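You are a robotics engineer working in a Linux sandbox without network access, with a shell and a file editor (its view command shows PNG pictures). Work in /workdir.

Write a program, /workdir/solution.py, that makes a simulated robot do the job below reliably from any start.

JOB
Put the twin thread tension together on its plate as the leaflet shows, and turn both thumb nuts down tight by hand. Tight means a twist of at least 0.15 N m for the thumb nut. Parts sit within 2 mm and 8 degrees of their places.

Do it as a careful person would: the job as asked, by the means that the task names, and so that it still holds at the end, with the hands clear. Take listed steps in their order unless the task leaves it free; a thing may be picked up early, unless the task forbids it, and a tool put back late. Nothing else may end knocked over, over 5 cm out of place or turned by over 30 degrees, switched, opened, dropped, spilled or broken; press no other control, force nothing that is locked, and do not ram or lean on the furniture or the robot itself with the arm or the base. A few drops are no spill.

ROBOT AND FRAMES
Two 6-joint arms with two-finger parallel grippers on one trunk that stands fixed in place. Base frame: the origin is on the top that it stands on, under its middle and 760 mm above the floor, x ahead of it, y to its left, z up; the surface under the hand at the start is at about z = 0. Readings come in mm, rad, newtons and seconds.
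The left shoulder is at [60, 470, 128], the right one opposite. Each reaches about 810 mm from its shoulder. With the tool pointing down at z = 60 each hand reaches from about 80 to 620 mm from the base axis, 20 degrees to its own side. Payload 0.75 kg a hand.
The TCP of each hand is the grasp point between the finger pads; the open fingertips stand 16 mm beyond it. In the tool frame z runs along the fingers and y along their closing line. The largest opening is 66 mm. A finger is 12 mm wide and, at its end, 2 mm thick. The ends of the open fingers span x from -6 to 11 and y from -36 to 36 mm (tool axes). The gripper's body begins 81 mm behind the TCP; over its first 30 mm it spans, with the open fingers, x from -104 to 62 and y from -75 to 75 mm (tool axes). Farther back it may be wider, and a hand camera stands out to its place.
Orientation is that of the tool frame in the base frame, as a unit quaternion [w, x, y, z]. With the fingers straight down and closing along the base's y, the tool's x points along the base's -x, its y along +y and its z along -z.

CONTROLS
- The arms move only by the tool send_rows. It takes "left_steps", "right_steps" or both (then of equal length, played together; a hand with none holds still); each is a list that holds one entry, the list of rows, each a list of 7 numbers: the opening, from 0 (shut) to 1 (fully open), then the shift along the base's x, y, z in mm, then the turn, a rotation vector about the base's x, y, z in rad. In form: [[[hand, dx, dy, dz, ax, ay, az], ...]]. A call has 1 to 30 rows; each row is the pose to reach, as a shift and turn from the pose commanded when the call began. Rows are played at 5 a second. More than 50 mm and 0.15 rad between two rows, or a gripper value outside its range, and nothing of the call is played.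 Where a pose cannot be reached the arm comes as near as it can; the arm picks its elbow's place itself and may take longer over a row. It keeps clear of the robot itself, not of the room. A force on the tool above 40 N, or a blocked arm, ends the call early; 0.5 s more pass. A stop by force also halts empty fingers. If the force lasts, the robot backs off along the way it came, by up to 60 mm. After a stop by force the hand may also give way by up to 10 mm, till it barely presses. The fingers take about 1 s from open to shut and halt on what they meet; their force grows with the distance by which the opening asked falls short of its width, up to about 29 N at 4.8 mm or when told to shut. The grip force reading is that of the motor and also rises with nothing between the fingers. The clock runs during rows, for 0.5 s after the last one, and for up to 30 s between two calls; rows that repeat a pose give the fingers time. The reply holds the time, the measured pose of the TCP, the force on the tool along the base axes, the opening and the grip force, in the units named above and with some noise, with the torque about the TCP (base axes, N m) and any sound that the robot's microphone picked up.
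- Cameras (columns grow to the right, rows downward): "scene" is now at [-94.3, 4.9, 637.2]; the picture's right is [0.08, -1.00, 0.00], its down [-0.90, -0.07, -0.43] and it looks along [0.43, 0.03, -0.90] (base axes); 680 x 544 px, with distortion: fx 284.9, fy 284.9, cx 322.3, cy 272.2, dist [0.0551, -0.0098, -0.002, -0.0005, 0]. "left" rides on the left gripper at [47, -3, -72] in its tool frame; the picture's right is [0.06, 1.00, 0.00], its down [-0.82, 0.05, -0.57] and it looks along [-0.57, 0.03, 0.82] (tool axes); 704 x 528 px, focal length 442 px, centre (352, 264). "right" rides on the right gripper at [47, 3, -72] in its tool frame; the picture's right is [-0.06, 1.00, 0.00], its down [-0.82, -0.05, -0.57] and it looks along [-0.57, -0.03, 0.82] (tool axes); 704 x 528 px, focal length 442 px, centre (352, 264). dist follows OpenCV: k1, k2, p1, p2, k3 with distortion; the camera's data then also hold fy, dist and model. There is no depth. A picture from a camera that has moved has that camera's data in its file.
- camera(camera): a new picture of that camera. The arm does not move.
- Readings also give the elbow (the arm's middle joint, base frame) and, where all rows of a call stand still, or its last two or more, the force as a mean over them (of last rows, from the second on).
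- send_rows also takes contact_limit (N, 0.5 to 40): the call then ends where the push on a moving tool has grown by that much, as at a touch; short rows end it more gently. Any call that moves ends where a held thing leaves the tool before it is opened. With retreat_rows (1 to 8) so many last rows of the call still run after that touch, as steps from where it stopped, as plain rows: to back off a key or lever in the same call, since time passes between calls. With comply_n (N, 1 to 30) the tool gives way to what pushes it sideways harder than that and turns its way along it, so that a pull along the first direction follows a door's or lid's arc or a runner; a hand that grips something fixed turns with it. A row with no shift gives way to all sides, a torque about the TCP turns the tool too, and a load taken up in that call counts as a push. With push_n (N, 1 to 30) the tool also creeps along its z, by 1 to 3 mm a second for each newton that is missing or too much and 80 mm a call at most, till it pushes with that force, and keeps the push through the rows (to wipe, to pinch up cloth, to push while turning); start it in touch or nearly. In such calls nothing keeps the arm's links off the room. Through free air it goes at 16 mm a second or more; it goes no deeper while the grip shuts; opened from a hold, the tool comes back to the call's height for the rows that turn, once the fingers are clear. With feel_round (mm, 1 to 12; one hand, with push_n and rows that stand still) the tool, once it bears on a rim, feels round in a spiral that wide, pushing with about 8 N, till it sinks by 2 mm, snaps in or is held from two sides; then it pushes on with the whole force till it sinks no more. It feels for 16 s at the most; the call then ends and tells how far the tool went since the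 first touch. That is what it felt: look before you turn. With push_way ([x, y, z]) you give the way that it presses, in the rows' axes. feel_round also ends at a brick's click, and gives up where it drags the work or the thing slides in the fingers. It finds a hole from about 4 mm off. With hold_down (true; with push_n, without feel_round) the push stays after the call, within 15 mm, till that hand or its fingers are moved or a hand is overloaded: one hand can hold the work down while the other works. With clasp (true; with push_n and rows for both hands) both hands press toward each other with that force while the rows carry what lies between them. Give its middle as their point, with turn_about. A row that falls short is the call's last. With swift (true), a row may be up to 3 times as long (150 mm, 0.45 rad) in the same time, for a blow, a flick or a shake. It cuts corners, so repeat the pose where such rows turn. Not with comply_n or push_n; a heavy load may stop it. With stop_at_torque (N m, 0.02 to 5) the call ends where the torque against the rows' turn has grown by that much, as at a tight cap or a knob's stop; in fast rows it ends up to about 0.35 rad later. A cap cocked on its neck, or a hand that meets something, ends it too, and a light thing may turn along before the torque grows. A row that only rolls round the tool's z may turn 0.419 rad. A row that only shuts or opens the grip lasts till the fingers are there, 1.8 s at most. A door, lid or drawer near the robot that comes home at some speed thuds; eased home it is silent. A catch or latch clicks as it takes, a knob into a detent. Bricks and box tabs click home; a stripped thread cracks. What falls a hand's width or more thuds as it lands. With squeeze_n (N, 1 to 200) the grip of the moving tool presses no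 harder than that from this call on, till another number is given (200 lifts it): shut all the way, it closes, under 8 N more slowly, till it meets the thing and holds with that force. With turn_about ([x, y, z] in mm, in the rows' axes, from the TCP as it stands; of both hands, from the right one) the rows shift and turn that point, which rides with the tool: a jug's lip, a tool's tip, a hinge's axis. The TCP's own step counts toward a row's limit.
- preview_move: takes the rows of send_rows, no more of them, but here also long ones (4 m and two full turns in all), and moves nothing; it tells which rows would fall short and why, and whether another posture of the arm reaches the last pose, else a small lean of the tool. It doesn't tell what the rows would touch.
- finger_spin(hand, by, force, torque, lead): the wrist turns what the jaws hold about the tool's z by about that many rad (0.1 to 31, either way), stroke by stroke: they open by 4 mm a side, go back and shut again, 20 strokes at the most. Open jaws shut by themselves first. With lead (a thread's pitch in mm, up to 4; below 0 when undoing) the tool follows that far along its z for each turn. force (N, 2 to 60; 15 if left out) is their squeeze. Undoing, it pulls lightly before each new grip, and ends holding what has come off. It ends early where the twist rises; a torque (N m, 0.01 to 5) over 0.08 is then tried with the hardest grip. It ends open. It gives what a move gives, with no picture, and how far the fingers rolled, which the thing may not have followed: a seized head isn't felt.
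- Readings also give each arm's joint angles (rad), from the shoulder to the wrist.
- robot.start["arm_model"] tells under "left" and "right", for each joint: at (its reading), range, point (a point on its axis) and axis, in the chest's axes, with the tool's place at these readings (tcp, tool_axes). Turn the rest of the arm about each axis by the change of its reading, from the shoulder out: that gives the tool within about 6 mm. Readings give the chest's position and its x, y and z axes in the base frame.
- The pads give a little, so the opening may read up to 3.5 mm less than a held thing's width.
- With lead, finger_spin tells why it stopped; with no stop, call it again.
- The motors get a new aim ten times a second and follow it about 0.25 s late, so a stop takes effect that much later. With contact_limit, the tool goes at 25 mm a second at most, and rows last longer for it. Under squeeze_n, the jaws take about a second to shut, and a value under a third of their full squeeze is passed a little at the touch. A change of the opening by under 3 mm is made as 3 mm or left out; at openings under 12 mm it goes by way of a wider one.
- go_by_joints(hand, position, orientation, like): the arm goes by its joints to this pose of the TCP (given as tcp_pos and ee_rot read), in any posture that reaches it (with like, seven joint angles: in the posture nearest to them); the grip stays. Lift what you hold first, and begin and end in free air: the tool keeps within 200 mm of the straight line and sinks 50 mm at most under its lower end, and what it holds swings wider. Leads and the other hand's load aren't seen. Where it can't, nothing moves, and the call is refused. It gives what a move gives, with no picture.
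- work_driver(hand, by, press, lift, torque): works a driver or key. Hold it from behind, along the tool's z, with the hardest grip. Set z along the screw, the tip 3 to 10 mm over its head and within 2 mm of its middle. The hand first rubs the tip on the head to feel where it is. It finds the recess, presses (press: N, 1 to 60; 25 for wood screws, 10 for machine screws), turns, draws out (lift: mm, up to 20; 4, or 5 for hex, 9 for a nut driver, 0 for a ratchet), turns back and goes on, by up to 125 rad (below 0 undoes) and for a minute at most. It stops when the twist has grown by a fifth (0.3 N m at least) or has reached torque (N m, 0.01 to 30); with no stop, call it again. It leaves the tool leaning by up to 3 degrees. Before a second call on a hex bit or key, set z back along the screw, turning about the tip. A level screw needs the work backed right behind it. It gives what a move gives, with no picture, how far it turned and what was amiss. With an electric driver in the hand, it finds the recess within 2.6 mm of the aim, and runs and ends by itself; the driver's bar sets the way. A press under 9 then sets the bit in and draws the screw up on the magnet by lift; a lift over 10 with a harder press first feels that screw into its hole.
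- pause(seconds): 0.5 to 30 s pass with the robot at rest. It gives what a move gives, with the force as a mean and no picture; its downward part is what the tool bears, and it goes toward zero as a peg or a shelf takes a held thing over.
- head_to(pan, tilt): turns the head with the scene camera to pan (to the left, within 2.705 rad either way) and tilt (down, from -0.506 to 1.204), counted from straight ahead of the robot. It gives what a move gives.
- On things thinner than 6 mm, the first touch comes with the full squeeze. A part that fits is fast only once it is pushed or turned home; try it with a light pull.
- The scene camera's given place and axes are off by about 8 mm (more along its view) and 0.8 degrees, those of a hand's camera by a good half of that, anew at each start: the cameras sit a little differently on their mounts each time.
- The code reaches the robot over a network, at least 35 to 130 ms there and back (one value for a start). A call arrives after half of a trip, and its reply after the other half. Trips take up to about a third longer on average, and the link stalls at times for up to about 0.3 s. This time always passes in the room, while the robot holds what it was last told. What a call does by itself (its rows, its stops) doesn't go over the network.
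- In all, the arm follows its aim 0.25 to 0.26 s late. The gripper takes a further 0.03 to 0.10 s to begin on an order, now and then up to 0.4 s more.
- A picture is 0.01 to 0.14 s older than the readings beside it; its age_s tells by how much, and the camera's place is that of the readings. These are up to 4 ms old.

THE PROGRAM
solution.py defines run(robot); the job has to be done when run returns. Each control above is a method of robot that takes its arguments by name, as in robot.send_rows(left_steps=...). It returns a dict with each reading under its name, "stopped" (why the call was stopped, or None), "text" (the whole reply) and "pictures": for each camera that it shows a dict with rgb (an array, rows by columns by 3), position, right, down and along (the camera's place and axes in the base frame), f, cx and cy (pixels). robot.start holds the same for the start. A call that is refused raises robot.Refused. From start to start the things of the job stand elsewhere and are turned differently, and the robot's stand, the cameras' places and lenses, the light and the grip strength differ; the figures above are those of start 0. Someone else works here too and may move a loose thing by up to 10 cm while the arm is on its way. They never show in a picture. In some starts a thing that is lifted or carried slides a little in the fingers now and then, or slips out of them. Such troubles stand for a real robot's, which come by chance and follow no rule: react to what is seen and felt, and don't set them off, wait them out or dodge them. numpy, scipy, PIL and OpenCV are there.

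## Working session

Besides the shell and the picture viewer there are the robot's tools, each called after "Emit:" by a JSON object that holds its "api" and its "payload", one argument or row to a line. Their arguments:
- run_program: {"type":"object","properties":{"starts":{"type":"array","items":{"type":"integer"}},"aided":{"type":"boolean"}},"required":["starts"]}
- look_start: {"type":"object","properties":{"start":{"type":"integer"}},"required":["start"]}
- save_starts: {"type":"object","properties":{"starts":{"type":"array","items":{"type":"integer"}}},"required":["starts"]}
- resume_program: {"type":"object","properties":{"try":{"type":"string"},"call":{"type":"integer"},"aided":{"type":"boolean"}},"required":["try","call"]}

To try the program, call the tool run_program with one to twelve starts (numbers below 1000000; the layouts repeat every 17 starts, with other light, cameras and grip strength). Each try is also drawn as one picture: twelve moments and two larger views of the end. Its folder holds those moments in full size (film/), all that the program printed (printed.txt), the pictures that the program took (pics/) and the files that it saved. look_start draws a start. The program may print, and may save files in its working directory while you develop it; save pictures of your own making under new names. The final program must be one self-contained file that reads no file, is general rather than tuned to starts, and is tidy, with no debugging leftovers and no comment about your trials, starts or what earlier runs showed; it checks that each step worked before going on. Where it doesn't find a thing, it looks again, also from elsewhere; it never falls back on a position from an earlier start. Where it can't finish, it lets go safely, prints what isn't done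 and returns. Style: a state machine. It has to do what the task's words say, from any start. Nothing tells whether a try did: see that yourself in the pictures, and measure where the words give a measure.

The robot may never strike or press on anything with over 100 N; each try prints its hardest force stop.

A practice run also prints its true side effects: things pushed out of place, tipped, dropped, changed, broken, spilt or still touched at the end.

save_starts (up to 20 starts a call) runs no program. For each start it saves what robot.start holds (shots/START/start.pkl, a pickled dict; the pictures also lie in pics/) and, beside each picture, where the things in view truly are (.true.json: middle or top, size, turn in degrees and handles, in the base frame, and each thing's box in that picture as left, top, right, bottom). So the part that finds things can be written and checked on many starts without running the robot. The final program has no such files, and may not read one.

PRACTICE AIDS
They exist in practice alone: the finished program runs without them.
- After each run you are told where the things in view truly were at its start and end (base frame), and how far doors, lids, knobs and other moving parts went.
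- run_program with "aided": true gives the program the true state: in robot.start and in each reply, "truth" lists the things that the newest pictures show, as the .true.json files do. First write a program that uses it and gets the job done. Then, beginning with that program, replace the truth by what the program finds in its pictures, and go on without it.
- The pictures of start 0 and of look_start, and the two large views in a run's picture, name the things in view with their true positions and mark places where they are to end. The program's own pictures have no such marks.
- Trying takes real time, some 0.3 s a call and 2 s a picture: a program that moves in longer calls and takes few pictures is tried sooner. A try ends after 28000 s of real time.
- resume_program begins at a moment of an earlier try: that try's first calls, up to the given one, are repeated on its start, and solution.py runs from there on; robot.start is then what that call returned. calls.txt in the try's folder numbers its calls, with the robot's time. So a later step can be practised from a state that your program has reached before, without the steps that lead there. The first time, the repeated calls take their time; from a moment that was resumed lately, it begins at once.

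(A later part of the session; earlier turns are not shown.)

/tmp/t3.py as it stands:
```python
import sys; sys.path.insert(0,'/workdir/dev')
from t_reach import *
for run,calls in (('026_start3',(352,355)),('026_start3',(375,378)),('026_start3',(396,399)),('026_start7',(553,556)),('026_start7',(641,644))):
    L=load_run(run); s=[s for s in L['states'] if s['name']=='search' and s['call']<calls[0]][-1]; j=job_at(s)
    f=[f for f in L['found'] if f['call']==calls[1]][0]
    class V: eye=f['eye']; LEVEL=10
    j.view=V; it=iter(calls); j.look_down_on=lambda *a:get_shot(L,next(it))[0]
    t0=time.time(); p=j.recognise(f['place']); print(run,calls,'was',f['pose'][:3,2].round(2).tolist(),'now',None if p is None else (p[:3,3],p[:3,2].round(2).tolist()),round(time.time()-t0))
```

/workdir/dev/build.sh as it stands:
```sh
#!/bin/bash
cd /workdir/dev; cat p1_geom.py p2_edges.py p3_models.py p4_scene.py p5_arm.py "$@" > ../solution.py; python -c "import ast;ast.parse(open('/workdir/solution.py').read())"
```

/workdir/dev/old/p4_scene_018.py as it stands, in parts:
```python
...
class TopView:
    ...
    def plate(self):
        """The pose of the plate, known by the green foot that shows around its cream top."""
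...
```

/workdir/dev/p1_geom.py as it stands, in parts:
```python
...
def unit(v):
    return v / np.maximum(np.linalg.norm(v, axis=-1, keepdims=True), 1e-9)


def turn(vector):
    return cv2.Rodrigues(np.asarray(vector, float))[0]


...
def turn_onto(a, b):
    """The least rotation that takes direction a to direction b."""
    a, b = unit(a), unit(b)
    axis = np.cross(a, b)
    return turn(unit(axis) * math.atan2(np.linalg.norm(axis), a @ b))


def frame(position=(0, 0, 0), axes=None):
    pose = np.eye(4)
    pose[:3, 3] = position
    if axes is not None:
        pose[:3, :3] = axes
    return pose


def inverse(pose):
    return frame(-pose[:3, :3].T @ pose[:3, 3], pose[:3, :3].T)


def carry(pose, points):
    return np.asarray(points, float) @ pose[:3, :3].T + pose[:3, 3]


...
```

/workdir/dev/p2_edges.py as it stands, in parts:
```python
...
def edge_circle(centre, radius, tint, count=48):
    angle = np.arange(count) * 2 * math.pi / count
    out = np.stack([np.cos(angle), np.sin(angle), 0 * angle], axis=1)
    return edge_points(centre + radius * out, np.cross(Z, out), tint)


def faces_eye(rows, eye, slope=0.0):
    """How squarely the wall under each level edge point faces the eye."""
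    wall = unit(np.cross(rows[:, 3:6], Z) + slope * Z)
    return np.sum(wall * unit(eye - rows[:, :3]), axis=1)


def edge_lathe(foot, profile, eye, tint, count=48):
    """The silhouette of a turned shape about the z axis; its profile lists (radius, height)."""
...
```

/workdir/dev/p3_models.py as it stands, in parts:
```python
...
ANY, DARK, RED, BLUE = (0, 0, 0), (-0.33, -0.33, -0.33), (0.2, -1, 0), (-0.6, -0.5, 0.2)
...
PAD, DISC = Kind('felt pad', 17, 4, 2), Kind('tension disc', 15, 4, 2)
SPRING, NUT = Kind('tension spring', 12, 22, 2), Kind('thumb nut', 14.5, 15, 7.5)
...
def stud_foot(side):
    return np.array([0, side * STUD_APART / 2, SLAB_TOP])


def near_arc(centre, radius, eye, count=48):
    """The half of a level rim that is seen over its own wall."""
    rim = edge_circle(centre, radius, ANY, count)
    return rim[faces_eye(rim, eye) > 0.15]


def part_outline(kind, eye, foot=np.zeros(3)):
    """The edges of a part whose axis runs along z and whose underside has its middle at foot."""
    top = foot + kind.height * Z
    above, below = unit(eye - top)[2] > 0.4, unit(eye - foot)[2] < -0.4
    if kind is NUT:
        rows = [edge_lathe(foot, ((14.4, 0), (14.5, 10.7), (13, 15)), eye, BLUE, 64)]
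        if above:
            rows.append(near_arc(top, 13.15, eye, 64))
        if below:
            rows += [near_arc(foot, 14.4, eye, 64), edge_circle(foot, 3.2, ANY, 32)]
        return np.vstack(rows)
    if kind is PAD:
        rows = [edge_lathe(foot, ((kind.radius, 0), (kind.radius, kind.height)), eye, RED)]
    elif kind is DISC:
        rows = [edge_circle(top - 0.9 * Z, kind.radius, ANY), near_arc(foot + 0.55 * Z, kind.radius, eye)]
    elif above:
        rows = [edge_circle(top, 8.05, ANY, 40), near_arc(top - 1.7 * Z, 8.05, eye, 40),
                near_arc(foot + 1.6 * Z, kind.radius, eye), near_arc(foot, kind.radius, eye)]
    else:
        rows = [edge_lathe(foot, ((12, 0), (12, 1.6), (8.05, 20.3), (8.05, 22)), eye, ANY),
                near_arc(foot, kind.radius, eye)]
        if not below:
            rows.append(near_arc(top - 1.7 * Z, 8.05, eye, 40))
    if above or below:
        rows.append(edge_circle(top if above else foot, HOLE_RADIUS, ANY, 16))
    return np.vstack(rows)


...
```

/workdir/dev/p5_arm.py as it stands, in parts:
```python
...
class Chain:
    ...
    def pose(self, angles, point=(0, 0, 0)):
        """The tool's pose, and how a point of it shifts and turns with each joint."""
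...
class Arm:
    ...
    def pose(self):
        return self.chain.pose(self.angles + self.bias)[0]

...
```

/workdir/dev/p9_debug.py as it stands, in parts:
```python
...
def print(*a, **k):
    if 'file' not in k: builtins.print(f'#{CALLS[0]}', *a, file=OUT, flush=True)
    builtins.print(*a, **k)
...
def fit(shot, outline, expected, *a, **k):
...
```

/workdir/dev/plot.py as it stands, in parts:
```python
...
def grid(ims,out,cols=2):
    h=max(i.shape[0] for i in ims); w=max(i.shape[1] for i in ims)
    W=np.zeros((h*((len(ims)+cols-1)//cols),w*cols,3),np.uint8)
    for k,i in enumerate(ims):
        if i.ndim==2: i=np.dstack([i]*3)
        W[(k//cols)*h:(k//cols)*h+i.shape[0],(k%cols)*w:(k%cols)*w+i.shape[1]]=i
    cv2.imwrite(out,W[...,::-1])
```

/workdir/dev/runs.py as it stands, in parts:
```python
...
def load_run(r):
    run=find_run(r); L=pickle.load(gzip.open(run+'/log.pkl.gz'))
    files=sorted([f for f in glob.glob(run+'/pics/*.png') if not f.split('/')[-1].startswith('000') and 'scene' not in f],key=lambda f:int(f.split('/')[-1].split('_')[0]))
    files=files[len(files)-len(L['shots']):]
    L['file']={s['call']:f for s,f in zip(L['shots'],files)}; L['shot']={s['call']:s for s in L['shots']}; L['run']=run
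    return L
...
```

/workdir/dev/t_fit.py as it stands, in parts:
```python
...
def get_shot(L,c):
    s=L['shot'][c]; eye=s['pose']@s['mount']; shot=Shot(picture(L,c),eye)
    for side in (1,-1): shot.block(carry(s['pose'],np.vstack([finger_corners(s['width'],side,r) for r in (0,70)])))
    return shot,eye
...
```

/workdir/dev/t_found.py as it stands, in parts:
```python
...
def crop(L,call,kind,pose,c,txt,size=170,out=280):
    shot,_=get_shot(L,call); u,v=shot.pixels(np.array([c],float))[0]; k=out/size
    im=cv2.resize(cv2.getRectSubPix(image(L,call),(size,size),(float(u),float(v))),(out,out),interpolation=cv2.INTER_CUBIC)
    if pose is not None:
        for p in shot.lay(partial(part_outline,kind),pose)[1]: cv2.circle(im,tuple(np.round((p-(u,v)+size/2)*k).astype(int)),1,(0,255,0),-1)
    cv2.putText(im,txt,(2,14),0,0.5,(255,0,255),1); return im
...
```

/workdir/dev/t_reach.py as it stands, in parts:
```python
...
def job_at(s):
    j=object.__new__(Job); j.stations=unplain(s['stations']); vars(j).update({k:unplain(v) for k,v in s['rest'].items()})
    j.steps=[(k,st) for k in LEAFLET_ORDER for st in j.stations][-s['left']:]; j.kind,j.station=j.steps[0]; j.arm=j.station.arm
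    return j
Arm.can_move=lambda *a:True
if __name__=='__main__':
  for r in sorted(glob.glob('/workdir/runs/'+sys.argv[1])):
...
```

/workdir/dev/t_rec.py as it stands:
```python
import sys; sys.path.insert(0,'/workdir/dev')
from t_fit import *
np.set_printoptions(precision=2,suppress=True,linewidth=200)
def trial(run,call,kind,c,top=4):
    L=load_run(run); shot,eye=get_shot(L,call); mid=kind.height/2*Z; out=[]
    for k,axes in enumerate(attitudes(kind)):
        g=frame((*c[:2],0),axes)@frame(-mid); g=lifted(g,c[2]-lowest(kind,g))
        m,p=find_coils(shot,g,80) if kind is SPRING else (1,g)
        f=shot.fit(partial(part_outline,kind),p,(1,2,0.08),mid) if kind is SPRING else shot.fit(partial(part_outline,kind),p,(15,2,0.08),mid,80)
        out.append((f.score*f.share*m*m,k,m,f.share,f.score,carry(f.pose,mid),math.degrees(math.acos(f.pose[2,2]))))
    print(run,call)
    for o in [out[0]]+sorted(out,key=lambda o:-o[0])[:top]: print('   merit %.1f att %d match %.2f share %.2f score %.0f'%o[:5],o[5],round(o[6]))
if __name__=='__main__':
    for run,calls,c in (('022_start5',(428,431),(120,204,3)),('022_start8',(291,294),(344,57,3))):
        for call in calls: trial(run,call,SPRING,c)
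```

```bash
cd /workdir; cp dev/p3_models.py /tmp/p3_keep.py; python - <<'E'
p='dev/p3_models.py'; s=open(p).read()
a='''    above, below = unit(eye - top)[2] > 0.4, unit(eye - foot)[2] < -0.4
'''
b='''    above, below = unit(eye - top)[2] > 0.4, unit(eye - foot)[2] < (-0.2 if kind is NUT else -0.4)
'''
assert a in s; open(p,'w').write(s.replace(a,b))
E
cat > /tmp/t1.py <<'E'
import sys; sys.path.insert(0,'/workdir/dev')
from t_rec import *
for call,c in ((553,(118,-261,0)),(556,(118,-261,0)),(641,(114,-254,0)),(644,(114,-254,0))):
    trial('026_start7',call,NUT,c,2)
E
python /tmp/t1.py | grep -v "att 0"; grep -h -E "RECOGNISE" runs/02[26]_*/trace.txt | grep -v None | wc -l
```

```text
026_start7 553
   merit 73.1 att 16 match 1.00 share 0.78 score 94 [ 118.92 -261.31   13.16] 87
   merit 65.7 att 10 match 1.00 share 1.00 score 66 [ 120.09 -261.38   10.71] 92
026_start7 556
   merit 54.8 att 16 match 1.00 share 0.87 score 63 [ 117.69 -261.09   12.01] 91
   merit 53.2 att 10 match 1.00 share 0.87 score 61 [ 117.56 -260.84   11.98] 90
026_start7 641
   merit 87.8 att 16 match 1.00 share 0.89 score 99 [ 114.74 -253.99   13.16] 88
   merit 70.4 att 15 match 1.00 share 0.80 score 88 [ 114.1  -254.04   13.91] 89
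026_start7 644
   merit 53.8 att 16 match 1.00 share 0.86 score 63 [ 113.67 -253.73   12.32] 92
   merit 48.1 att 10 match 1.00 share 0.66 score 72 [ 113.45 -253.6    12.8 ] 89
146
```

```bash
cd /workdir; cat > /tmp/t1.py <<'E'
import sys; sys.path.insert(0,'/workdir/dev')
from t_rec import *
import t_rec, t_fit
L=load_run('026_start7')
def make(prof,rim):
    def o(eye):
        foot=np.zeros(3); top=15*Z
        above, below = unit(eye - top)[2] > 0.4, unit(eye - foot)[2] < -0.2
        rows=[edge_lathe(foot, prof if below else ((14.4, 0), (14.5, 10.7), (13, 15)), eye, BLUE, 64)]
        if above: rows.append(near_arc(top, 13.15, eye, 64))
        if below: rows += [near_arc(foot, rim, eye, 64), edge_circle(foot, 3.2, ANY, 32)]
        return np.vstack(rows)
    return o
P0=((14.4, 0), (14.5, 10.7), (13, 15)); P1=((13.2,-0.0),(14.4, 1.5), (14.5, 10.7), (13, 15)); P2=((13.2,-0.0),(14.5, 1.5), (14.5, 15))
cases=[(553,(118,-261,12),(0.5,-0.87,0)),(641,(114,-254,12),(0.5,-0.87,0)),(560,(118,-262,13),(0.46,-0.89,0)),(513,(83,-196,6),(0,0,-1)),(516,(83,-196,6),(0,0,-1)),(519,(84,-196,6),(0,0,-1)),(522,(84,-195,5),(0,0,-1)),(588,(122,-188,6),(0,0,-1)),(592,(122,-188,5),(0,0,-1))]
for name,o in (('now',make(P0,14.4)),('rim',make(P0,13.2)),('P1',make(P1,13.2)),('P2',make(P2,13.2))):
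    out=[]
    for call,c,ax in cases:
        shot,_=get_shot(L,call); ax=np.array(ax,float); R=turn_onto(Z,ax) if ax[2]>-1 else turn(Y*math.pi)
        f=shot.fit(o,frame(c,R)@frame(-7.5*Z),(5,4,0.06),7.5*Z,30); out.append('%.2f/%d z%.1f'%(f.share,f.score,carry(f.pose,7.5*Z)[2]))
    print(name,' | '.join(out))
E
python /tmp/t1.py
```

```text
now 0.80/94 z12.0 | 0.88/99 z12.3 | 0.68/75 z13.6 | 0.85/97 z4.7 | 0.95/101 z5.5 | 0.72/71 z2.6 | 0.74/78 z5.5 | 0.75/79 z5.2 | 0.80/77 z5.7
rim 0.81/97 z11.7 | 0.92/104 z11.7 | 0.82/87 z13.5 | 0.96/107 z4.6 | 0.96/114 z5.0 | 0.80/83 z5.7 | 0.79/84 z5.4 | 0.85/86 z4.8 | 0.85/92 z5.4
P1 0.90/110 z12.1 | 0.99/115 z11.8 | 0.85/91 z14.0 | 0.94/105 z7.9 | 0.95/110 z7.8 | 0.93/108 z6.0 | 0.93/107 z5.5 | 0.93/105 z5.5 | 0.99/114 z5.6
P2 0.90/113 z6.5 | 0.96/117 z7.4 | 0.81/91 z12.8 | 0.96/109 z2.8 | 0.94/115 z4.1 | 0.85/91 z3.2 | 0.84/94 z4.1 | 0.83/92 z3.1 | 0.90/106 z5.4
```

```bash
cd /workdir; cp /tmp/p3_keep.py dev/p3_models.py; python - <<'E'
p='dev/p3_models.py'; s=open(p).read()
a=s[s.index("def part_outline("):s.index("    if kind is PAD:")]
b='''def nut_outline(eye, foot):
    """The nut is a cap: its top is plain, and its underside has a chamfer and the hole."""
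    top, body = foot + NUT.height * Z, ((14.5, 10.7), (13, 15))
    if unit(eye - foot)[2] < -0.2:
        return np.vstack([edge_lathe(foot, ((13.2, 0), (14.4, 1.5), *body), eye, BLUE, 64),
                          near_arc(foot, 13.2, eye, 64), edge_circle(foot, 3.2, ANY, 32)])
    rows = edge_lathe(foot, ((14.4, 0), *body), eye, BLUE, 64)
    return np.vstack([rows, near_arc(top, 13.15, eye, 64)]) if unit(eye - top)[2] > 0.4 else rows


def part_outline(kind, eye, foot=np.zeros(3)):
    """The edges of a part whose axis runs along z and whose underside has its middle at foot."""
    if kind is NUT:
        return nut_outline(eye, foot)
    top = foot + kind.height * Z
    above, below = unit(eye - top)[2] > 0.4, unit(eye - foot)[2] < -0.4
'''
open(p,'w').write(s.replace(a,b))
E
sed -i "s/for run,calls in .*/for run,calls in (('026_start7',(553,556)),('026_start7',(641,644)),('026_start7',(513,516))):/" /tmp/t3.py; python /tmp/t3.py; dev/build.sh p7_job.py p9_debug.py x3.py
```

```text
026_start7 (553, 556) was [-0.46, 0.89, 0.0] now (array([ 114.2, -254.3,   11.7]), [0.47, -0.88, -0.01]) 83
026_start7 (641, 644) was [-0.48, 0.88, 0.01] now (array([ 110.1, -247. ,   12.1]), [0.48, -0.87, -0.02]) 80
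026_start7 (513, 516) was [0.01, -0.13, -0.99] now (array([  83.4, -196.2,   15.8]), [0.0, -0.03, -1.0]) 52
```

Emit:
{"api": "run_program", "payload": {
  "starts": [2,3,4,7,10,11,12,13],
  "aided": true
}}

```text
start 2: the program ran to its end; ended at 2853 s after 981 calls; force stops 0; side effects: none; picture: runs/027_start2/film.png
truly, at the start (base frame, mm): felt pad middle [227.0, 137.0, 24.0], turned -84.0 degrees; tension disc middle [221.0, 207.0, 24.0], turned -84.0 degrees; tension disc middle [297.0, 144.0, 24.0], turned -84.0 degrees; tension spring middle [290.0, 213.0, 33.0], turned -84.0 degrees; felt pad middle [307.0, -341.0, 24.0], turned -99.0 degrees; tension disc middle [249.0, -260.0, 24.0], turned -99.0 degrees; tension disc middle [318.0, -272.0, 24.0], turned -99.0 degrees; tension spring middle [237.0, -329.0, 33.0], turned -99.0 degrees; thumb nut middle [77.0, 86.0, 8.0], turned 87.0 degrees; thumb nut middle [188.0, -410.0, 8.0], turned -47.0 degrees; leaflet middle [497.0, 4.0, 133.0], turned -80.0 degrees; peg board middle [278.0, -300.0, 14.0], turned -99.0 degrees; peg board middle [259.0, 175.0, 14.0], turned -84.0 degrees
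truly, at the end (base frame, mm): felt pad middle [280.0, -34.0, 48.0], turned 41.0 degrees; tension disc middle [266.0, 105.0, 8.0], turned -13.0 degrees; tension disc middle [280.0, -35.0, 52.0], turned 4.0 degrees; tension spring middle [281.0, -34.0, 65.0], turned -15.0 degrees; felt pad middle [280.0, -106.0, 48.0], turned 93.0 degrees; tension disc middle [280.0, -106.0, 56.0], turned -134.0 degrees; tension spring middle [280.0, -106.0, 69.0], turned 156.0 degrees; thumb nut middle [200.0, -326.0, 14.0], turned -86.0 degrees; thumb nut middle [280.0, -106.0, 93.0], turned -72.0 degrees; peg board middle [278.0, -300.0, 14.0], turned -99.0 degrees; peg board middle [259.0, 175.0, 14.0], turned -84.0 degrees; large red heel lift middle [237.0, -730.0, 23.0], turned -90.0 degrees; leaflet middle [449.0, -740.0, 133.0], turned -90.0 degrees
right felt pad: DROP mode 2 at [ 281. -101.  123.]
right felt pad: it is not on the stud
left tension disc: DROP mode 2 at [259.  -4. 132.]
left tension disc: the fingers did not close on it
left tension disc: the fingers did not close on it
left tension disc: the fingers did not close on it
left tension disc: the fingers did not close on it
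left tension disc: the fingers did not close on it
left tension disc: the fingers did not close on it
left tension disc: the fingers did not close on it
left tension disc: the fingers did not close on it
FAILED left tension disc
left tension spring: DROP mode 0 at [285. 196.  51.]
left tension spring: it is not where it was expected
left tension spring: it is not where it was expected
left tension spring: it is set down to be taken anew
left tension spring: it is not where it was expected
right tension spring: DROP mode 1 at [ 251. -277.  132.]
right tension spring: it is set down to be taken anew
right tension spring: it is set down to be taken anew
left thumb nut: DROP mode 1 at [273. -44. 138.]
left thumb nut: it is not on the stud
left thumb nut: it is not to be found
left thumb nut: the hand cannot get at it
left thumb nut: the hand cannot get at it
left thumb nut: it is not to be found
FAILED left thumb nut
right thumb nut: DROP mode 0 at [ 197. -401.   39.]
cpu 1907 calls 981

start 3: the program ran to its end; ended at 1430 s after 597 calls; force stops 0; side effects: none; picture: runs/027_start3/film.png
truly, at the start (base frame, mm): felt pad middle [216.0, 261.0, 24.0], turned -90.0 degrees; tension disc middle [216.0, 331.0, 24.0], turned -90.0 degrees; tension disc middle [286.0, 260.0, 24.0], turned -90.0 degrees; tension spring middle [286.0, 330.0, 33.0], turned -90.0 degrees; felt pad middle [287.0, -158.0, 24.0], turned -101.0 degrees; tension disc middle [232.0, -75.0, 24.0], turned -101.0 degrees; tension disc middle [301.0, -89.0, 24.0], turned -101.0 degrees; tension spring middle [218.0, -144.0, 33.0], turned -101.0 degrees; thumb nut middle [305.0, 90.0, 8.0], turned -7.0 degrees; thumb nut middle [142.0, -218.0, 8.0], turned 68.0 degrees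; peg board middle [260.0, -117.0, 14.0], turned -101.0 degrees; peg board middle [251.0, 295.0, 14.0], turned -90.0 degrees; leaflet middle [496.0, 93.0, 133.0], turned -96.0 degrees
truly, at the end (base frame, mm): felt pad middle [229.0, 116.0, 48.0], turned 78.0 degrees; tension disc middle [230.0, 116.0, 56.0], turned -73.0 degrees; tension disc middle [230.0, 116.0, 52.0], turned 5.0 degrees; tension spring middle [230.0, 116.0, 69.0], turned -8.0 degrees; felt pad middle [230.0, 44.0, 48.0], turned 65.0 degrees; tension disc middle [230.0, 44.0, 56.0], turned 134.0 degrees; tension disc middle [230.0, 44.0, 52.0], turned 164.0 degrees; tension spring middle [231.0, 44.0, 69.0], turned 179.0 degrees; thumb nut middle [230.0, 116.0, 93.0], turned 78.0 degrees; thumb nut middle [230.0, 44.0, 93.0], turned -91.0 degrees; peg board middle [252.0, 295.0, 14.0], turned -91.0 degrees; large red heel lift middle [187.0, -580.0, 23.0], turned -90.0 degrees; leaflet middle [399.0, -590.0, 133.0], turned -90.0 degrees; peg board middle [264.0, -113.0, 14.0], turned -101.0 degrees; large brown heel lift middle [185.0, -670.0, 23.0], turned -90.0 degrees; lift board middle [188.0, -670.0, 10.0], turned -90.0 degrees
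left felt pad: DROP mode 1 at [229. 153. 132.]
right felt pad: DROP mode 1 at [270. -53. 131.]
left tension spring: DROP mode 0 at [289. 324.  51.]
left tension spring: it is not where it was expected
left tension spring: it is not where it was expected
left tension spring: it is set down to be taken anew
left tension spring: it is not where it was expected
right tension spring: DROP mode 0 at [ 231. -138.   52.]
left thumb nut: DROP mode 0 at [306.  86.  42.]
right thumb nut: DROP mode 2 at [239.  45. 135.]
right thumb nut: it is not on the stud
right thumb nut: it is not where it was expected
cpu 743 calls 597

start 4: the program ran to its end; ended at 2605 s after 4535 calls; force stops 0; side effects: none; picture: runs/027_start4/film.png
truly, at the start (base frame, mm): felt pad middle [138.0, 235.0, 24.0], turned -98.0 degrees; tension disc middle [148.0, 304.0, 24.0], turned -98.0 degrees; tension disc middle [207.0, 225.0, 24.0], turned -98.0 degrees; tension spring middle [217.0, 294.0, 33.0], turned -98.0 degrees; felt pad middle [205.0, -195.0, 24.0], turned -129.0 degrees; tension disc middle [195.0, -97.0, 24.0], turned -129.0 degrees; tension disc middle [249.0, -141.0, 24.0], turned -129.0 degrees; tension spring middle [151.0, -152.0, 33.0], turned -129.0 degrees; thumb nut middle [183.0, 79.0, 8.0], turned -88.0 degrees; thumb nut middle [248.0, -397.0, 8.0], turned -97.0 degrees; leaflet middle [537.0, -21.0, 133.0], turned -77.0 degrees; peg board middle [200.0, -146.0, 14.0], turned -129.0 degrees; peg board middle [178.0, 265.0, 14.0], turned -98.0 degrees
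truly, at the end (base frame, mm): felt pad middle [280.0, 66.0, 48.0], turned 48.0 degrees; tension disc middle [280.0, 66.0, 56.0], turned 48.0 degrees; tension disc middle [280.0, 66.0, 52.0], turned -42.0 degrees; tension spring middle [135.0, 381.0, 10.0], turned 148.0 degrees; felt pad middle [280.0, -6.0, 48.0], turned -137.0 degrees; tension disc middle [204.0, -89.0, 12.0], turned 150.0 degrees; tension disc middle [280.0, -6.0, 52.0], turned -137.0 degrees; tension spring middle [280.0, -6.0, 65.0], turned 21.0 degrees; thumb nut middle [280.0, 66.0, 93.0], turned 68.0 degrees; thumb nut middle [280.0, -6.0, 93.0], turned -118.0 degrees; peg board middle [178.0, 265.0, 14.0], turned -99.0 degrees; peg board middle [201.0, -161.0, 14.0], turned -128.0 degrees; large red heel lift middle [237.0, -630.0, 23.0], turned -90.0 degrees; leaflet middle [449.0, -640.0, 133.0], turned -90.0 degrees; large brown heel lift middle [235.0, -720.0, 23.0], turned -90.0 degrees; lift board middle [238.0, -720.0, 10.0], turned -90.0 degrees
left tension disc: DROP mode 0 at [153. 304.  53.]
right tension disc: DROP mode 2 at [284. -10. 121.]
left tension spring: DROP mode 1 at [231. 270. 132.]
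left tension spring: the hand cannot get at it
left tension spring: the hand cannot get at it
left tension spring: the hand cannot get at it
left tension spring: the hand cannot get at it
left tension spring: the hand cannot get at it
left tension spring: the hand cannot get at it
left tension spring: the hand cannot get at it
left tension spring: the hand cannot get at it
FAILED left tension spring
right tension spring: DROP mode 2 at [282. -10. 122.]
right tension spring: it is not on the stud
right tension spring: the fingers did not close on it
right tension spring: it does not lie as expected
right tension spring: it is set down to be taken anew
left thumb nut: DROP mode 0 at [185.  76.  39.]
cpu 1318 calls 4535

start 7: the program ran to its end; ended at 1866 s after 648 calls; force stops 0; side effects: none; picture: runs/027_start7/film.png
truly, at the start (base frame, mm): felt pad middle [155.0, 216.0, 24.0], turned -85.0 degrees; tension disc middle [149.0, 286.0, 24.0], turned -85.0 degrees; tension disc middle [225.0, 222.0, 24.0], turned -85.0 degrees; tension spring middle [219.0, 291.0, 33.0], turned -85.0 degrees; felt pad middle [262.0, -271.0, 24.0], turned -113.0 degrees; tension disc middle [225.0, -179.0, 24.0], turned -113.0 degrees; tension disc middle [289.0, -206.0, 24.0], turned -113.0 degrees; tension spring middle [198.0, -244.0, 33.0], turned -113.0 degrees; thumb nut middle [29.0, 294.0, 8.0], turned 90.0 degrees; thumb nut middle [89.0, -217.0, 8.0], turned -49.0 degrees; leaflet middle [479.0, 141.0, 133.0], turned -84.0 degrees; peg board middle [243.0, -225.0, 14.0], turned -113.0 degrees; peg board middle [187.0, 254.0, 14.0], turned -85.0 degrees
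truly, at the end (base frame, mm): felt pad middle [229.0, 66.0, 48.0], turned 41.0 degrees; tension disc middle [230.0, 67.0, 56.0], turned 32.0 degrees; tension disc middle [230.0, 65.0, 52.0], turned -4.0 degrees; tension spring middle [230.0, 66.0, 69.0], turned -163.0 degrees; felt pad middle [230.0, -6.0, 48.0], turned 164.0 degrees; tension disc middle [230.0, -6.0, 56.0], turned 139.0 degrees; tension disc middle [230.0, -6.0, 52.0], turned 158.0 degrees; tension spring middle [46.0, -19.0, 10.0], turned 56.0 degrees; thumb nut middle [230.0, -6.0, 93.0], turned -48.0 degrees; thumb nut middle [230.0, 66.0, 93.0], turned 152.0 degrees; peg board middle [180.0, 255.0, 14.0], turned -85.0 degrees; peg board middle [244.0, -225.0, 14.0], turned -112.0 degrees; leaflet middle [399.0, -640.0, 133.0], turned -90.0 degrees; leaflet middle [479.0, 141.0, 133.0], turned -84.0 degrees; lift board middle [188.0, -720.0, 10.0], turned -90.0 degrees
left tension spring: DROP mode 1 at [223. 234. 132.]
right tension spring: DROP mode 1 at [239. -10. 122.]
right tension spring: it is not on the stud
right tension spring: it is not to be found
right tension spring: it is not to be found
FAILED right tension spring
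left thumb nut: DROP mode 1 at [232.  68. 136.]
left thumb nut: it is not on the stud
left thumb nut: it is set down to be taken anew
left thumb nut: it is not where it was expected
left thumb nut: it is not where it was expected
right thumb nut: it is not to be found
right thumb nut: it is not where it was expected
right thumb nut: DROP mode 1 at [242.  -9. 135.]
right thumb nut: it is not on the stud
cpu 1501 calls 648

start 10: the program ran to its end; ended at 1460 s after 649 calls; force stops 0; side effects: none; picture: runs/027_start10/film.png
truly, at the start (base frame, mm): felt pad middle [173.0, 158.0, 24.0], turned -93.0 degrees; tension disc middle [176.0, 228.0, 24.0], turned -93.0 degrees; tension disc middle [243.0, 155.0, 24.0], turned -93.0 degrees; tension spring middle [246.0, 225.0, 33.0], turned -93.0 degrees; felt pad middle [288.0, -284.0, 24.0], turned -73.0 degrees; tension disc middle [200.0, -237.0, 24.0], turned -73.0 degrees; tension disc middle [267.0, -217.0, 24.0], turned -73.0 degrees; tension spring middle [221.0, -304.0, 33.0], turned -73.0 degrees; thumb nut middle [322.0, 235.0, 8.0], turned -177.0 degrees; thumb nut middle [195.0, -374.0, 8.0], turned -173.0 degrees; leaflet middle [499.0, -140.0, 133.0], turned -103.0 degrees; peg board middle [209.0, 191.0, 14.0], turned -93.0 degrees; peg board middle [244.0, -260.0, 14.0], turned -73.0 degrees
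truly, at the end (base frame, mm): felt pad middle [280.0, 16.0, 48.0], turned 45.0 degrees; tension disc middle [280.0, 16.0, 56.0], turned 40.0 degrees; tension disc middle [280.0, 16.0, 52.0], turned -43.0 degrees; tension spring middle [280.0, 15.0, 69.0], turned 35.0 degrees; felt pad middle [280.0, -56.0, 48.0], turned -143.0 degrees; tension disc middle [280.0, -56.0, 56.0], turned -134.0 degrees; tension disc middle [280.0, -56.0, 52.0], turned -134.0 degrees; tension spring middle [280.0, -56.0, 69.0], turned -76.0 degrees; thumb nut middle [280.0, 16.0, 93.0], turned -177.0 degrees; thumb nut middle [280.0, -56.0, 93.0], turned 142.0 degrees; peg board middle [244.0, -260.0, 14.0], turned -73.0 degrees; peg board middle [209.0, 191.0, 14.0], turned -92.0 degrees; large red heel lift middle [237.0, -680.0, 23.0], turned -90.0 degrees; leaflet middle [499.0, -140.0, 133.0], turned -103.0 degrees; leaflet middle [449.0, -690.0, 133.0], turned -90.0 degrees; large brown heel lift middle [235.0, -770.0, 23.0], turned -90.0 degrees
left felt pad: DROP mode 0 at [173. 156.  50.]
right felt pad: DROP mode 0 at [ 288. -283.   54.]
left tension spring: DROP mode 0 at [253. 223.  48.]
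left tension spring: it is not where it was expected
left tension spring: it is not where it was expected
left tension spring: the left arm was stopped: stopped in row 24 (left hand): the held thing left the tool; the commanded pose is now the measured one
left tension spring: it is set down to be taken anew
left tension spring: it is set down to be taken anew
right tension spring: DROP mode 1 at [282. -62. 128.]
right tension spring: it is not on the stud
right tension spring: it is set down to be taken anew
left thumb nut: it did not go onto the stud
right thumb nut: DROP mode 1 at [ 205. -327.  133.]
cpu 635 calls 649

start 11: the program ran to its end; ended at 1210 s after 564 calls; force stops 0; side effects: none; picture: runs/027_start11/film.png
truly, at the start (base frame, mm): felt pad middle [123.0, 106.0, 24.0], turned -114.0 degrees; tension disc middle [152.0, 170.0, 24.0], turned -114.0 degrees; tension disc middle [187.0, 77.0, 24.0], turned -114.0 degrees; tension spring middle [216.0, 141.0, 33.0], turned -114.0 degrees; felt pad middle [225.0, -279.0, 24.0], turned -76.0 degrees; tension disc middle [140.0, -229.0, 24.0], turned -76.0 degrees; tension disc middle [208.0, -212.0, 24.0], turned -76.0 degrees; tension spring middle [157.0, -296.0, 33.0], turned -76.0 degrees; thumb nut middle [147.0, 299.0, 8.0], turned -74.0 degrees; thumb nut middle [310.0, -380.0, 8.0], turned -96.0 degrees; leaflet middle [537.0, -117.0, 133.0], turned -78.0 degrees; peg board middle [183.0, -254.0, 14.0], turned -76.0 degrees; peg board middle [169.0, 124.0, 14.0], turned -114.0 degrees
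truly, at the end (base frame, mm): felt pad middle [279.0, -34.0, 48.0], turned -47.0 degrees; tension disc middle [280.0, -34.0, 56.0], turned -41.0 degrees; tension disc middle [280.0, -34.0, 52.0], turned -40.0 degrees; tension spring middle [280.0, -34.0, 69.0], turned -18.0 degrees; felt pad middle [279.0, -106.0, 48.0], turned -45.0 degrees; tension disc middle [279.0, -106.0, 56.0], turned -163.0 degrees; tension disc middle [280.0, -106.0, 52.0], turned -135.0 degrees; tension spring middle [281.0, -106.0, 69.0], turned -170.0 degrees; thumb nut middle [280.0, -34.0, 93.0], turned 5.0 degrees; thumb nut middle [280.0, -106.0, 93.0], turned -110.0 degrees; peg board middle [188.0, -245.0, 14.0], turned -74.0 degrees; peg board middle [178.0, 124.0, 14.0], turned -114.0 degrees; large red heel lift middle [237.0, -730.0, 23.0], turned -90.0 degrees; leaflet middle [537.0, -117.0, 133.0], turned -78.0 degrees; leaflet middle [449.0, -740.0, 133.0], turned -90.0 degrees
right felt pad: DROP mode 1 at [ 232. -251.  133.]
left tension disc: DROP mode 0 at [177.  69.  54.]
right tension disc: DROP mode 0 at [ 201. -204.   53.]
right tension disc: DROP mode 1 at [ 278. -112.  128.]
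right tension disc: it is not on the stud
left tension spring: DROP mode 1 at [222.  85. 132.]
right tension spring: DROP mode 1 at [ 212. -212.  133.]
left thumb nut: DROP mode 1 at [140. 292.  85.]
right thumb nut: DROP mode 2 at [ 280. -108.  136.]
right thumb nut: it is not on the stud
cpu 533 calls 564

start 12: the program ran to its end; ended at 1559 s after 622 calls; force stops 0; side effects: none; picture: runs/027_start12/film.png
truly, at the start (base frame, mm): felt pad middle [201.0, 144.0, 24.0], turned -113.0 degrees; tension disc middle [228.0, 208.0, 24.0], turned -113.0 degrees; tension disc middle [265.0, 116.0, 24.0], turned -113.0 degrees; tension spring middle [292.0, 181.0, 33.0], turned -113.0 degrees; felt pad middle [319.0, -286.0, 24.0], turned -90.0 degrees; tension disc middle [250.0, -216.0, 24.0], turned -90.0 degrees; tension disc middle [320.0, -216.0, 24.0], turned -90.0 degrees; tension spring middle [249.0, -286.0, 33.0], turned -90.0 degrees; thumb nut middle [119.0, 259.0, 8.0], turned 92.0 degrees; thumb nut middle [46.0, -283.0, 8.0], turned 160.0 degrees; peg board middle [285.0, -251.0, 14.0], turned -90.0 degrees; peg board middle [246.0, 162.0, 14.0], turned -113.0 degrees; leaflet middle [521.0, -34.0, 133.0], turned -102.0 degrees
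truly, at the end (base frame, mm): felt pad middle [280.0, -34.0, 48.0], turned 47.0 degrees; tension disc middle [280.0, -34.0, 56.0], turned -43.0 degrees; tension disc middle [280.0, -34.0, 52.0], turned -43.0 degrees; tension spring middle [280.0, -34.0, 69.0], turned 47.0 degrees; felt pad middle [280.0, -106.0, 48.0], turned 173.0 degrees; tension disc middle [280.0, -107.0, 56.0], turned -140.0 degrees; tension disc middle [280.0, -106.0, 52.0], turned -175.0 degrees; tension spring middle [472.0, -313.0, 10.0], turned -74.0 degrees; thumb nut middle [280.0, -34.0, 93.0], turned 77.0 degrees; thumb nut middle [280.0, -106.0, 93.0], turned 52.0 degrees; peg board middle [285.0, -251.0, 14.0], turned -90.0 degrees; peg board middle [246.0, 162.0, 14.0], turned -113.0 degrees; large red heel lift middle [237.0, -730.0, 23.0], turned -90.0 degrees; leaflet middle [449.0, -740.0, 133.0], turned -90.0 degrees
left felt pad: DROP mode 0 at [187. 136.  56.]
left tension disc: DROP mode 0 at [250. 108.  54.]
left tension spring: DROP mode 1 at [267.  14. 132.]
right tension spring: DROP mode 1 at [ 276. -173.  133.]
right tension spring: it is not to be found
right tension spring: it is not to be found
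FAILED right tension spring
left thumb nut: DROP mode 1 at [234.  14. 136.]
left thumb nut: it is set down to be taken anew
left thumb nut: it is set down to be taken anew
right thumb nut: DROP mode 0 at [  49. -279.   40.]
cpu 844 calls 622

start 13: the program ran to its end; ended at 957 s after 461 calls; force stops 0; side effects: none; picture: runs/027_start13/film.png
truly, at the start (base frame, mm): felt pad middle [219.0, 263.0, 24.0], turned -104.0 degrees; tension disc middle [236.0, 331.0, 24.0], turned -104.0 degrees; tension disc middle [287.0, 247.0, 24.0], turned -104.0 degrees; tension spring middle [304.0, 315.0, 33.0], turned -104.0 degrees; felt pad middle [312.0, -207.0, 24.0], turned -105.0 degrees; tension disc middle [263.0, -120.0, 24.0], turned -105.0 degrees; tension disc middle [330.0, -139.0, 24.0], turned -105.0 degrees; tension spring middle [244.0, -188.0, 33.0], turned -105.0 degrees; thumb nut middle [162.0, 123.0, 8.0], turned -88.0 degrees; thumb nut middle [68.0, -247.0, 8.0], turned 87.0 degrees; peg board middle [287.0, -164.0, 14.0], turned -105.0 degrees; leaflet middle [521.0, 83.0, 133.0], turned -96.0 degrees; peg board middle [261.0, 289.0, 14.0], turned -104.0 degrees
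truly, at the end (base frame, mm): felt pad middle [280.0, 66.0, 48.0], turned -47.0 degrees; tension disc middle [280.0, 66.0, 56.0], turned -43.0 degrees; tension disc middle [279.0, 66.0, 52.0], turned -32.0 degrees; tension spring middle [281.0, 66.0, 69.0], turned -23.0 degrees; felt pad middle [280.0, -6.0, 48.0], turned 165.0 degrees; tension disc middle [280.0, -5.0, 56.0], turned -86.0 degrees; tension disc middle [280.0, -6.0, 52.0], turned 162.0 degrees; tension spring middle [280.0, -6.0, 69.0], turned 177.0 degrees; thumb nut middle [280.0, 66.0, 93.0], turned 40.0 degrees; thumb nut middle [280.0, -6.0, 93.0], turned -18.0 degrees; peg board middle [261.0, 289.0, 14.0], turned -104.0 degrees; peg board middle [288.0, -163.0, 14.0], turned -106.0 degrees; large red heel lift middle [237.0, -630.0, 23.0], turned -90.0 degrees; leaflet middle [449.0, -640.0, 133.0], turned -90.0 degrees; large brown heel lift middle [235.0, -720.0, 23.0], turned -90.0 degrees; lift board middle [238.0, -720.0, 10.0], turned -90.0 degrees
left tension disc: DROP mode 1 at [231. 328. 113.]
right tension disc: DROP mode 1 at [265. -39. 132.]
right tension disc: it is not on the stud
left tension spring: DROP mode 0 at [295. 306.  53.]
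right tension spring: DROP mode 0 at [ 237. -178.   55.]
right thumb nut: DROP mode 0 at [  61. -241.   40.]
cpu 446 calls 461
```

```bash
cd /workdir; n=$(grep -n "right tension disc: DROP" runs/027_start4/trace.txt | cut -d: -f1); sed -n "$((n-32)),+75p" runs/027_start4/trace.txt | sed 's/daim.*at \[/at [/' | cut -c1-170 | grep -v -E "board_outline|fit part_outline|ease|go_by|scene"; grep -c "right tension disc advance" runs/027_start4/trace.txt
```

```text
   #201 l set_f n=1 at [287.8  67.2  73.8] F [-0.8  0.6 -1.6] w 44.2 err 
== #201 left tension disc check t=370.6
   #202 l move n=6 at [288.3  66.7 132.9] F [ 0.2  1.1 -6.6] w 44.2 err [ 0.51 -0.49  0.93]
   #203 l move n=5 at [266.5  74.1 127.6] F [  6.7 -12.7   0.9] w 66.0 err [ 1.26 -0.05  0.34]
   #204 fit plate_outline 0.91/237 at [280.98  32.88  -1.68] moved [ 0.3  -0.43 -0.04] tilt [ 0.26 -0.86] 1
   #204 fit outline 0.81/48 at [282.99  67.9   52.26] moved [-0.01 -0.14  0.62] tilt [ 0.56 -1.13] 1
== #204 left tension disc advance t=374.5
== #204 right tension disc park t=278.1
   #205 l move n=16 at [219.2 370.2 200.2] F [ 5.9 -5.4  2.7] w 66.0 err [-0.8   0.2   0.25]
== #205 right tension disc survey t=278.1
== #207 right tension disc find_boards t=278.1
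== #207 right tension disc read_board t=278.1
   #208 r move n=15 at [ 185.1 -184.4  170.4] F [-2.8 -9.4 -2.8] w 66.0 err [-0.41  0.77  0.36]
== #209 right tension disc take t=387.1
   #210 REACH [ 191.76 -102.16   23.88] yaw 1.68 lean 0.00
   #211 r move n=11 at [190.9 -97.3  76. ] F [0.9 1.7 5.5] w 46.0 err [-0.47  1.46  0.16]
   #212 fit outline 0.86/56 at [ 194.21 -100.72   21.81] moved [ 2.45  1.45 -0.07] tilt [-0.03  0.22] 0
   #213 r move n=6 at [193.2 -96.9  38.2] F [-0.2  0.8  4.5] w 46.0 err [-0.61  0.47  0.43]
   #214 fit outline 0.95/63 at [ 193.97 -100.25   21.37] moved [-0.24  0.47 -0.44] tilt [-0.04  0.19] 0
   #215 r nudge n=2 at [192.9 -97.6  32.9] F [-0.3  0.1  3.3] w 46.0 err 
   #216 r nudge n=2 at [193.9 -98.5  30.7] F [-2.1 -3.2  2.7] w 46.0 err 
   #217 r nudge n=2 at [194.4 -97.4  31.6] F [ 1.5  4.8 -5. ] w 46.0 err 
   #218 r nudge n=2 at [193.3 -96.7  31.8] F [ 2.2  4.5 -5.5] w 46.0 err 
   #219 r set_f n=1 at [192.6 -96.2  32.3] F [3.2 6.7 0.3] w 28.2 err 
   #220 fit outline 0.98/48 at [193.07 -99.63  21.46] moved [-0.9   0.63  0.09] tilt [-0.22 -0.2 ] 0
   #221 r move n=6 at [193.  -95.3  51.3] F [ 0.6 -2.  -7.4] w 28.2 err [ 0.38  0.86 -1.09]
   #223 r set_f n=1 at [284.2 -10.1 121.3] F [-1.  -2.   1.3] w 0.0 err 
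#223 right tension disc: DROP mode 2 at [284. -10. 121.]
== #223 right tension disc retreat t=418.3
   #225 r set_f n=1 at [285.6  -8.5 124.3] F [ 0.8  1.4 -0.4] w 46.0 err 
   #226 r move n=2 at [286.6  -5.7 137. ] F [ 1.1  2.  -5.3] w 46.0 err [1.03 2.75 4.99]
== #227 right tension disc check t=423.5
   #228 r move n=2 at [286.1  -6.2 133.9] F [0.2 0.9 5.3] w 46.0 err [ 0.   -0.1  -0.49]
   #229 r move n=6 at [262.6 -14.9 127.4] F [ 6.1 14.2  0.6] w 66.0 err [ 1.31  0.45 -0.12]
   #230 fit plate_outline 0.90/245 at [278.05  25.65  -1.25] moved [-0.42  0.43  0.27] tilt [0.18 0.92] 1
   #230 fit outline 0.83/54 at [279.28  -9.6   50.91] moved [-0.13 -0.12 -1.21] tilt [-0.9  -0.03] 1
   #230 fit outline 0.86/54 at [279.1   -9.64  51.34] moved [-0.33 -0.25 -6.78] tilt [-0.53  0.12] 1
   #230 fit outline 0.85/48 at [278.82  -9.74  52.06] moved [ -0.63  -0.45 -12.05] tilt [-0.07  0.87] 1
== #230 right tension disc advance t=426.8
== #230 left tension spring park t=380.3
   #231 r move n=18 at [ 219.3 -369.6  200.3] F [7.3 6.3 4.8] w 66.0 err [-0.67  0.4   0.26]
== #231 left tension spring survey t=380.3
== #233 left tension spring find_boards t=380.3
== #233 left tension spring read_board t=380.3
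   #234 l move n=15 at [165.4 302.2 169.7] F [0.9 1.6 5.3] w 66.0 err [ 0.28  1.04 -0.26]
== #235 left tension spring take t=440.7
   #236 REACH [219.41 294.4   24.11] yaw -0.23 lean 0.00
   #237 l move n=16 at [222.9 294.   76.8] F [-0.2 -2.4  5. ] w 40.0 err [0.22 0.42 0.68]
   #238 fit outline 0.92/59 at [219.48 296.52  21.06] moved [ 0.07  2.12 -1.05] tilt [-0.1  -0.04] 0
   #239 l move n=6 at [222.3 295.3  37. ] F [ 0.3 -1.4  5. ] w 40.0 err [-0.51 -0.38 -0.09]
   #240 fit outline 0.86/68 at [220.16 295.71  20.17] moved [ 0.68 -0.81 -0.89] tilt [-0.13 -0.11] 0
   #241 l nudge n=2 at [221.4 297.4  31.4] F [ 0.4 -0.6  5. ] w 40.0 err 
   #242 l nudge n=2 at [222.5 295.9  30.5] F [0.  1.5 3.2] w 40.0 err 
   #243 l nudge n=2 at [223.4 294.7  30.4] F [-2.4  1.1  2.7] w 40.0 err 
   #244 l set_f n=1 at [224.1 294.2  30.2] F [ 0.6 -2.3  5.7] w 22.6 err 
   #245 fit outline 0.85/70 at [220.18 295.    20.08] moved [ 0.02 -0.71 -0.09] tilt [-0.24 -0.17] 0
   #246 l move n=6 at [225.  293.7  50.9] F [-0.2 -1.1 -8.3] w 22.6 err [ 0.94 -0.46  0.68]
   #248 l set_f n=1 at [231.2 270.  132. ] F [-4.3  5.9 -2.8] w 0.0 err 
#248 left tension spring: DROP mode 1 at [231. 270. 132.]
== #248 left tension spring retreat t=467.4
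   #250 l set_f n=1 at [233.  267.2 134.7] F [-1.6  2.3 -2.8] w 40.0 err 
   #251 l move n=2 at [233.7 266.6 135.7] F [-3.6  2.5 -5.3] w 40.0 err [ 0.7 -0.6  1. ]
== #252 left tension spring park t=472.5
2
```

```bash
cd /workdir; cat > /tmp/t1.py <<'E'
import sys; sys.path.insert(0,'/workdir/dev')
from t_rec import *
from t_found import crop
L=load_run('027_start4'); ims=[]
fs=[f for f in L['fits'] if 'disc check' in f['tag'] and f['name']=='outline']
for f in fs:
    shot,eye=get_shot(L,f['call']); pose=eye@f['T']
    print(f['call'],f['tag'],pose[:3,3],f['share'],f['count'])
    ims.append(crop(L,f['call'],DISC,pose,carry(pose,2*Z),str(f['call']),170,450))
grid(ims,'/tmp/a.png',3)
E
python /tmp/t1.py
```

```text
117 left tension disc check [283.68  67.78  50.16] 0.7142857142857143 47
150 right tension disc check [279.79  -9.88  50.44] 0.8481012658227848 53
204 left tension disc check [282.99  67.9   52.26] 0.8076923076923077 48
230 right tension disc check [279.28  -9.6   50.91] 0.8333333333333334 54
230 right tension disc check [279.1   -9.64  51.34] 0.8607594936708861 54
230 right tension disc check [278.82  -9.74  52.06] 0.8481012658227848 48
```

View /tmp/a.png

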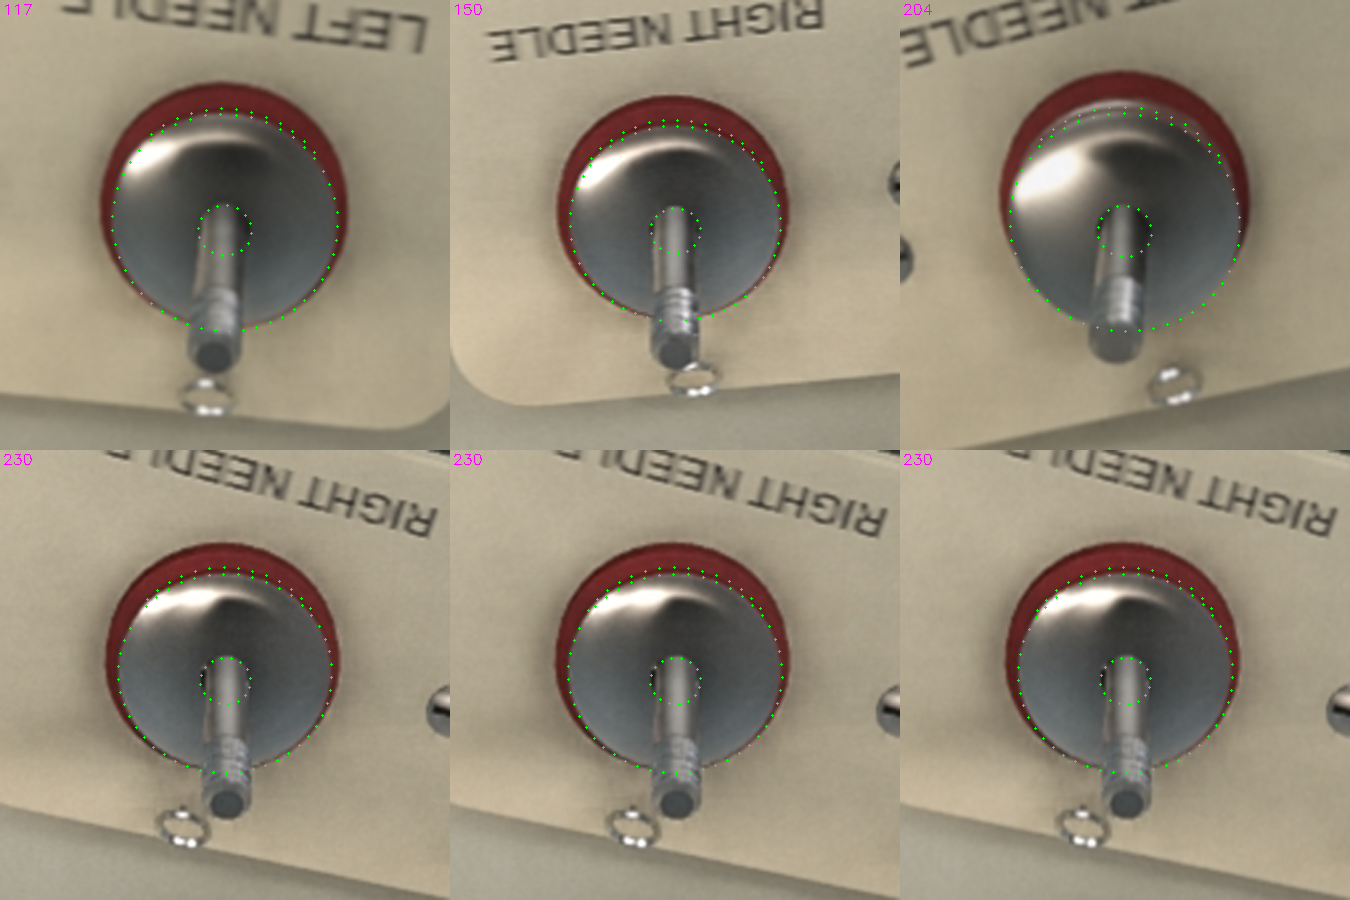

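```bash
cd /workdir; nproc; cat > dev/t_disc.py <<'E'
"""offline: height of the top disc in the check pictures, with one and with two discs on the stud"""
import sys; sys.path.insert(0,'/workdir/dev')
from t_reach import *
from multiprocessing import Pool
def rim(eye): return np.vstack([edge_circle(3.1*Z,15,ANY)])
def rimhole(eye): return np.vstack([edge_circle(3.1*Z,15,ANY),edge_circle(4*Z,3.5,ANY,16)])
def far(eye):
    r=edge_circle(3.1*Z,15,ANY,96); return r[faces_eye(r,eye)<0.12]
V=dict(full=(partial(part_outline,DISC),(0.5,3,0.03)),rim=(rim,(0.5,3,0.03)),rimtight=(rim,(0.1,3,0.003)),far=(far,(0.1,3,0.003)),fulltight=(partial(part_outline,DISC),(0.1,3,0.003)))
def one(r):
    L=load_run(r.split('/')[-1]); out=[]
    for s in L['states']:
        if s['name']!='check': continue
        j=job_at(s)
        if j.kind is not DISC or j.troubles: continue
        f=[f for f in L['fits'] if f['call']>s['call']][0]; shot,eye=get_shot(L,f['call']); plate=eye@f['T']
        seat=stud_foot(j.station.side)+8*Z; n=len(j.station.stack); row=[n]
        for o,sl in V.values():
            fit=shot.fit(o,plate@frame(seat-2*Z),sl); row.append((inverse(plate@frame(seat))@fit.pose)[2,3])
        out.append(row)
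    return out
if __name__=='__main__':
    R=np.array(sum(Pool(4).map(one,sorted(glob.glob('/workdir/runs/02[05]_*')+glob.glob('/workdir/runs/027_*'))),[]))
    for k,name in enumerate(V):
        print(name,*[(int((R[:,0]==n).sum()),np.percentile(R[R[:,0]==n,k+1],[0,5,50,95,100])) for n in (1,2)])
E
time python dev/t_disc.py
```

```text
2
full (61, array([-3.5, -3.3, -2.9, -2.3, -2.2])) (58, array([-0.5, -0.3,  0.3,  1.1,  1.2]))
rim (61, array([-3.4, -3.4, -2.9, -2.3, -2.1])) (58, array([-3.1, -0.6,  0.2,  1. ,  1.6]))
rimtight (61, array([-4.7, -4.5, -3.3, -2.2, -1.9])) (58, array([-4.6, -2.9,  0.1,  0.8,  1.4]))
far (61, array([-3.4, -3.3, -2.6, -1.9, -1.8])) (58, array([-0.8, -0.4,  0.2,  0.9,  1. ]))
fulltight (61, array([-4.4, -3.6, -2.6, -1.9, -1.6])) (58, array([-2.1, -1.4,  0.2,  1.1,  1.5]))
real	1m29.717s
user	2m50.450s
sys	0m0.653s
```

```bash
cd /workdir; grep -h SEATED runs/02[056]_*/trace.txt runs/01[5-9]_*/trace.txt | python -c "
import sys,re,collections,numpy as np
np.set_printoptions(precision=2,suppress=True)
D=collections.defaultdict(list)
for l in sys.stdin:
    m=re.match(r'SEATED \w+ (.*?) \[(.*?)\] (\S+) (\S+)',l)
    if m and float(m.group(4))>0.6:
        z=float(m.group(2).split()[2])
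        if abs(z)<2.5: D[m.group(1)].append(z)
for k,v in D.items(): print(k,len(v),np.sort(v)[:6],np.median(v),np.sort(v)[-4:])
"
```

```text
felt pad 110 [-0.83 -0.79 -0.78 -0.77 -0.73 -0.73] -0.32 [0.2  0.26 0.36 0.39]
tension disc 215 [-2.47 -2.41 -0.65 -0.4  -0.31 -0.28] 0.46 [1.39 1.55 1.58 1.66]
tension spring 106 [-2.48 -1.87 -1.05 -0.98 -0.9  -0.81] -0.195 [1.81 1.88 1.97 1.98]
thumb nut 92 [-0.48 -0.47 -0.42 -0.4  -0.4  -0.4 ] -0.09 [0.26 0.33 0.33 0.45]
```

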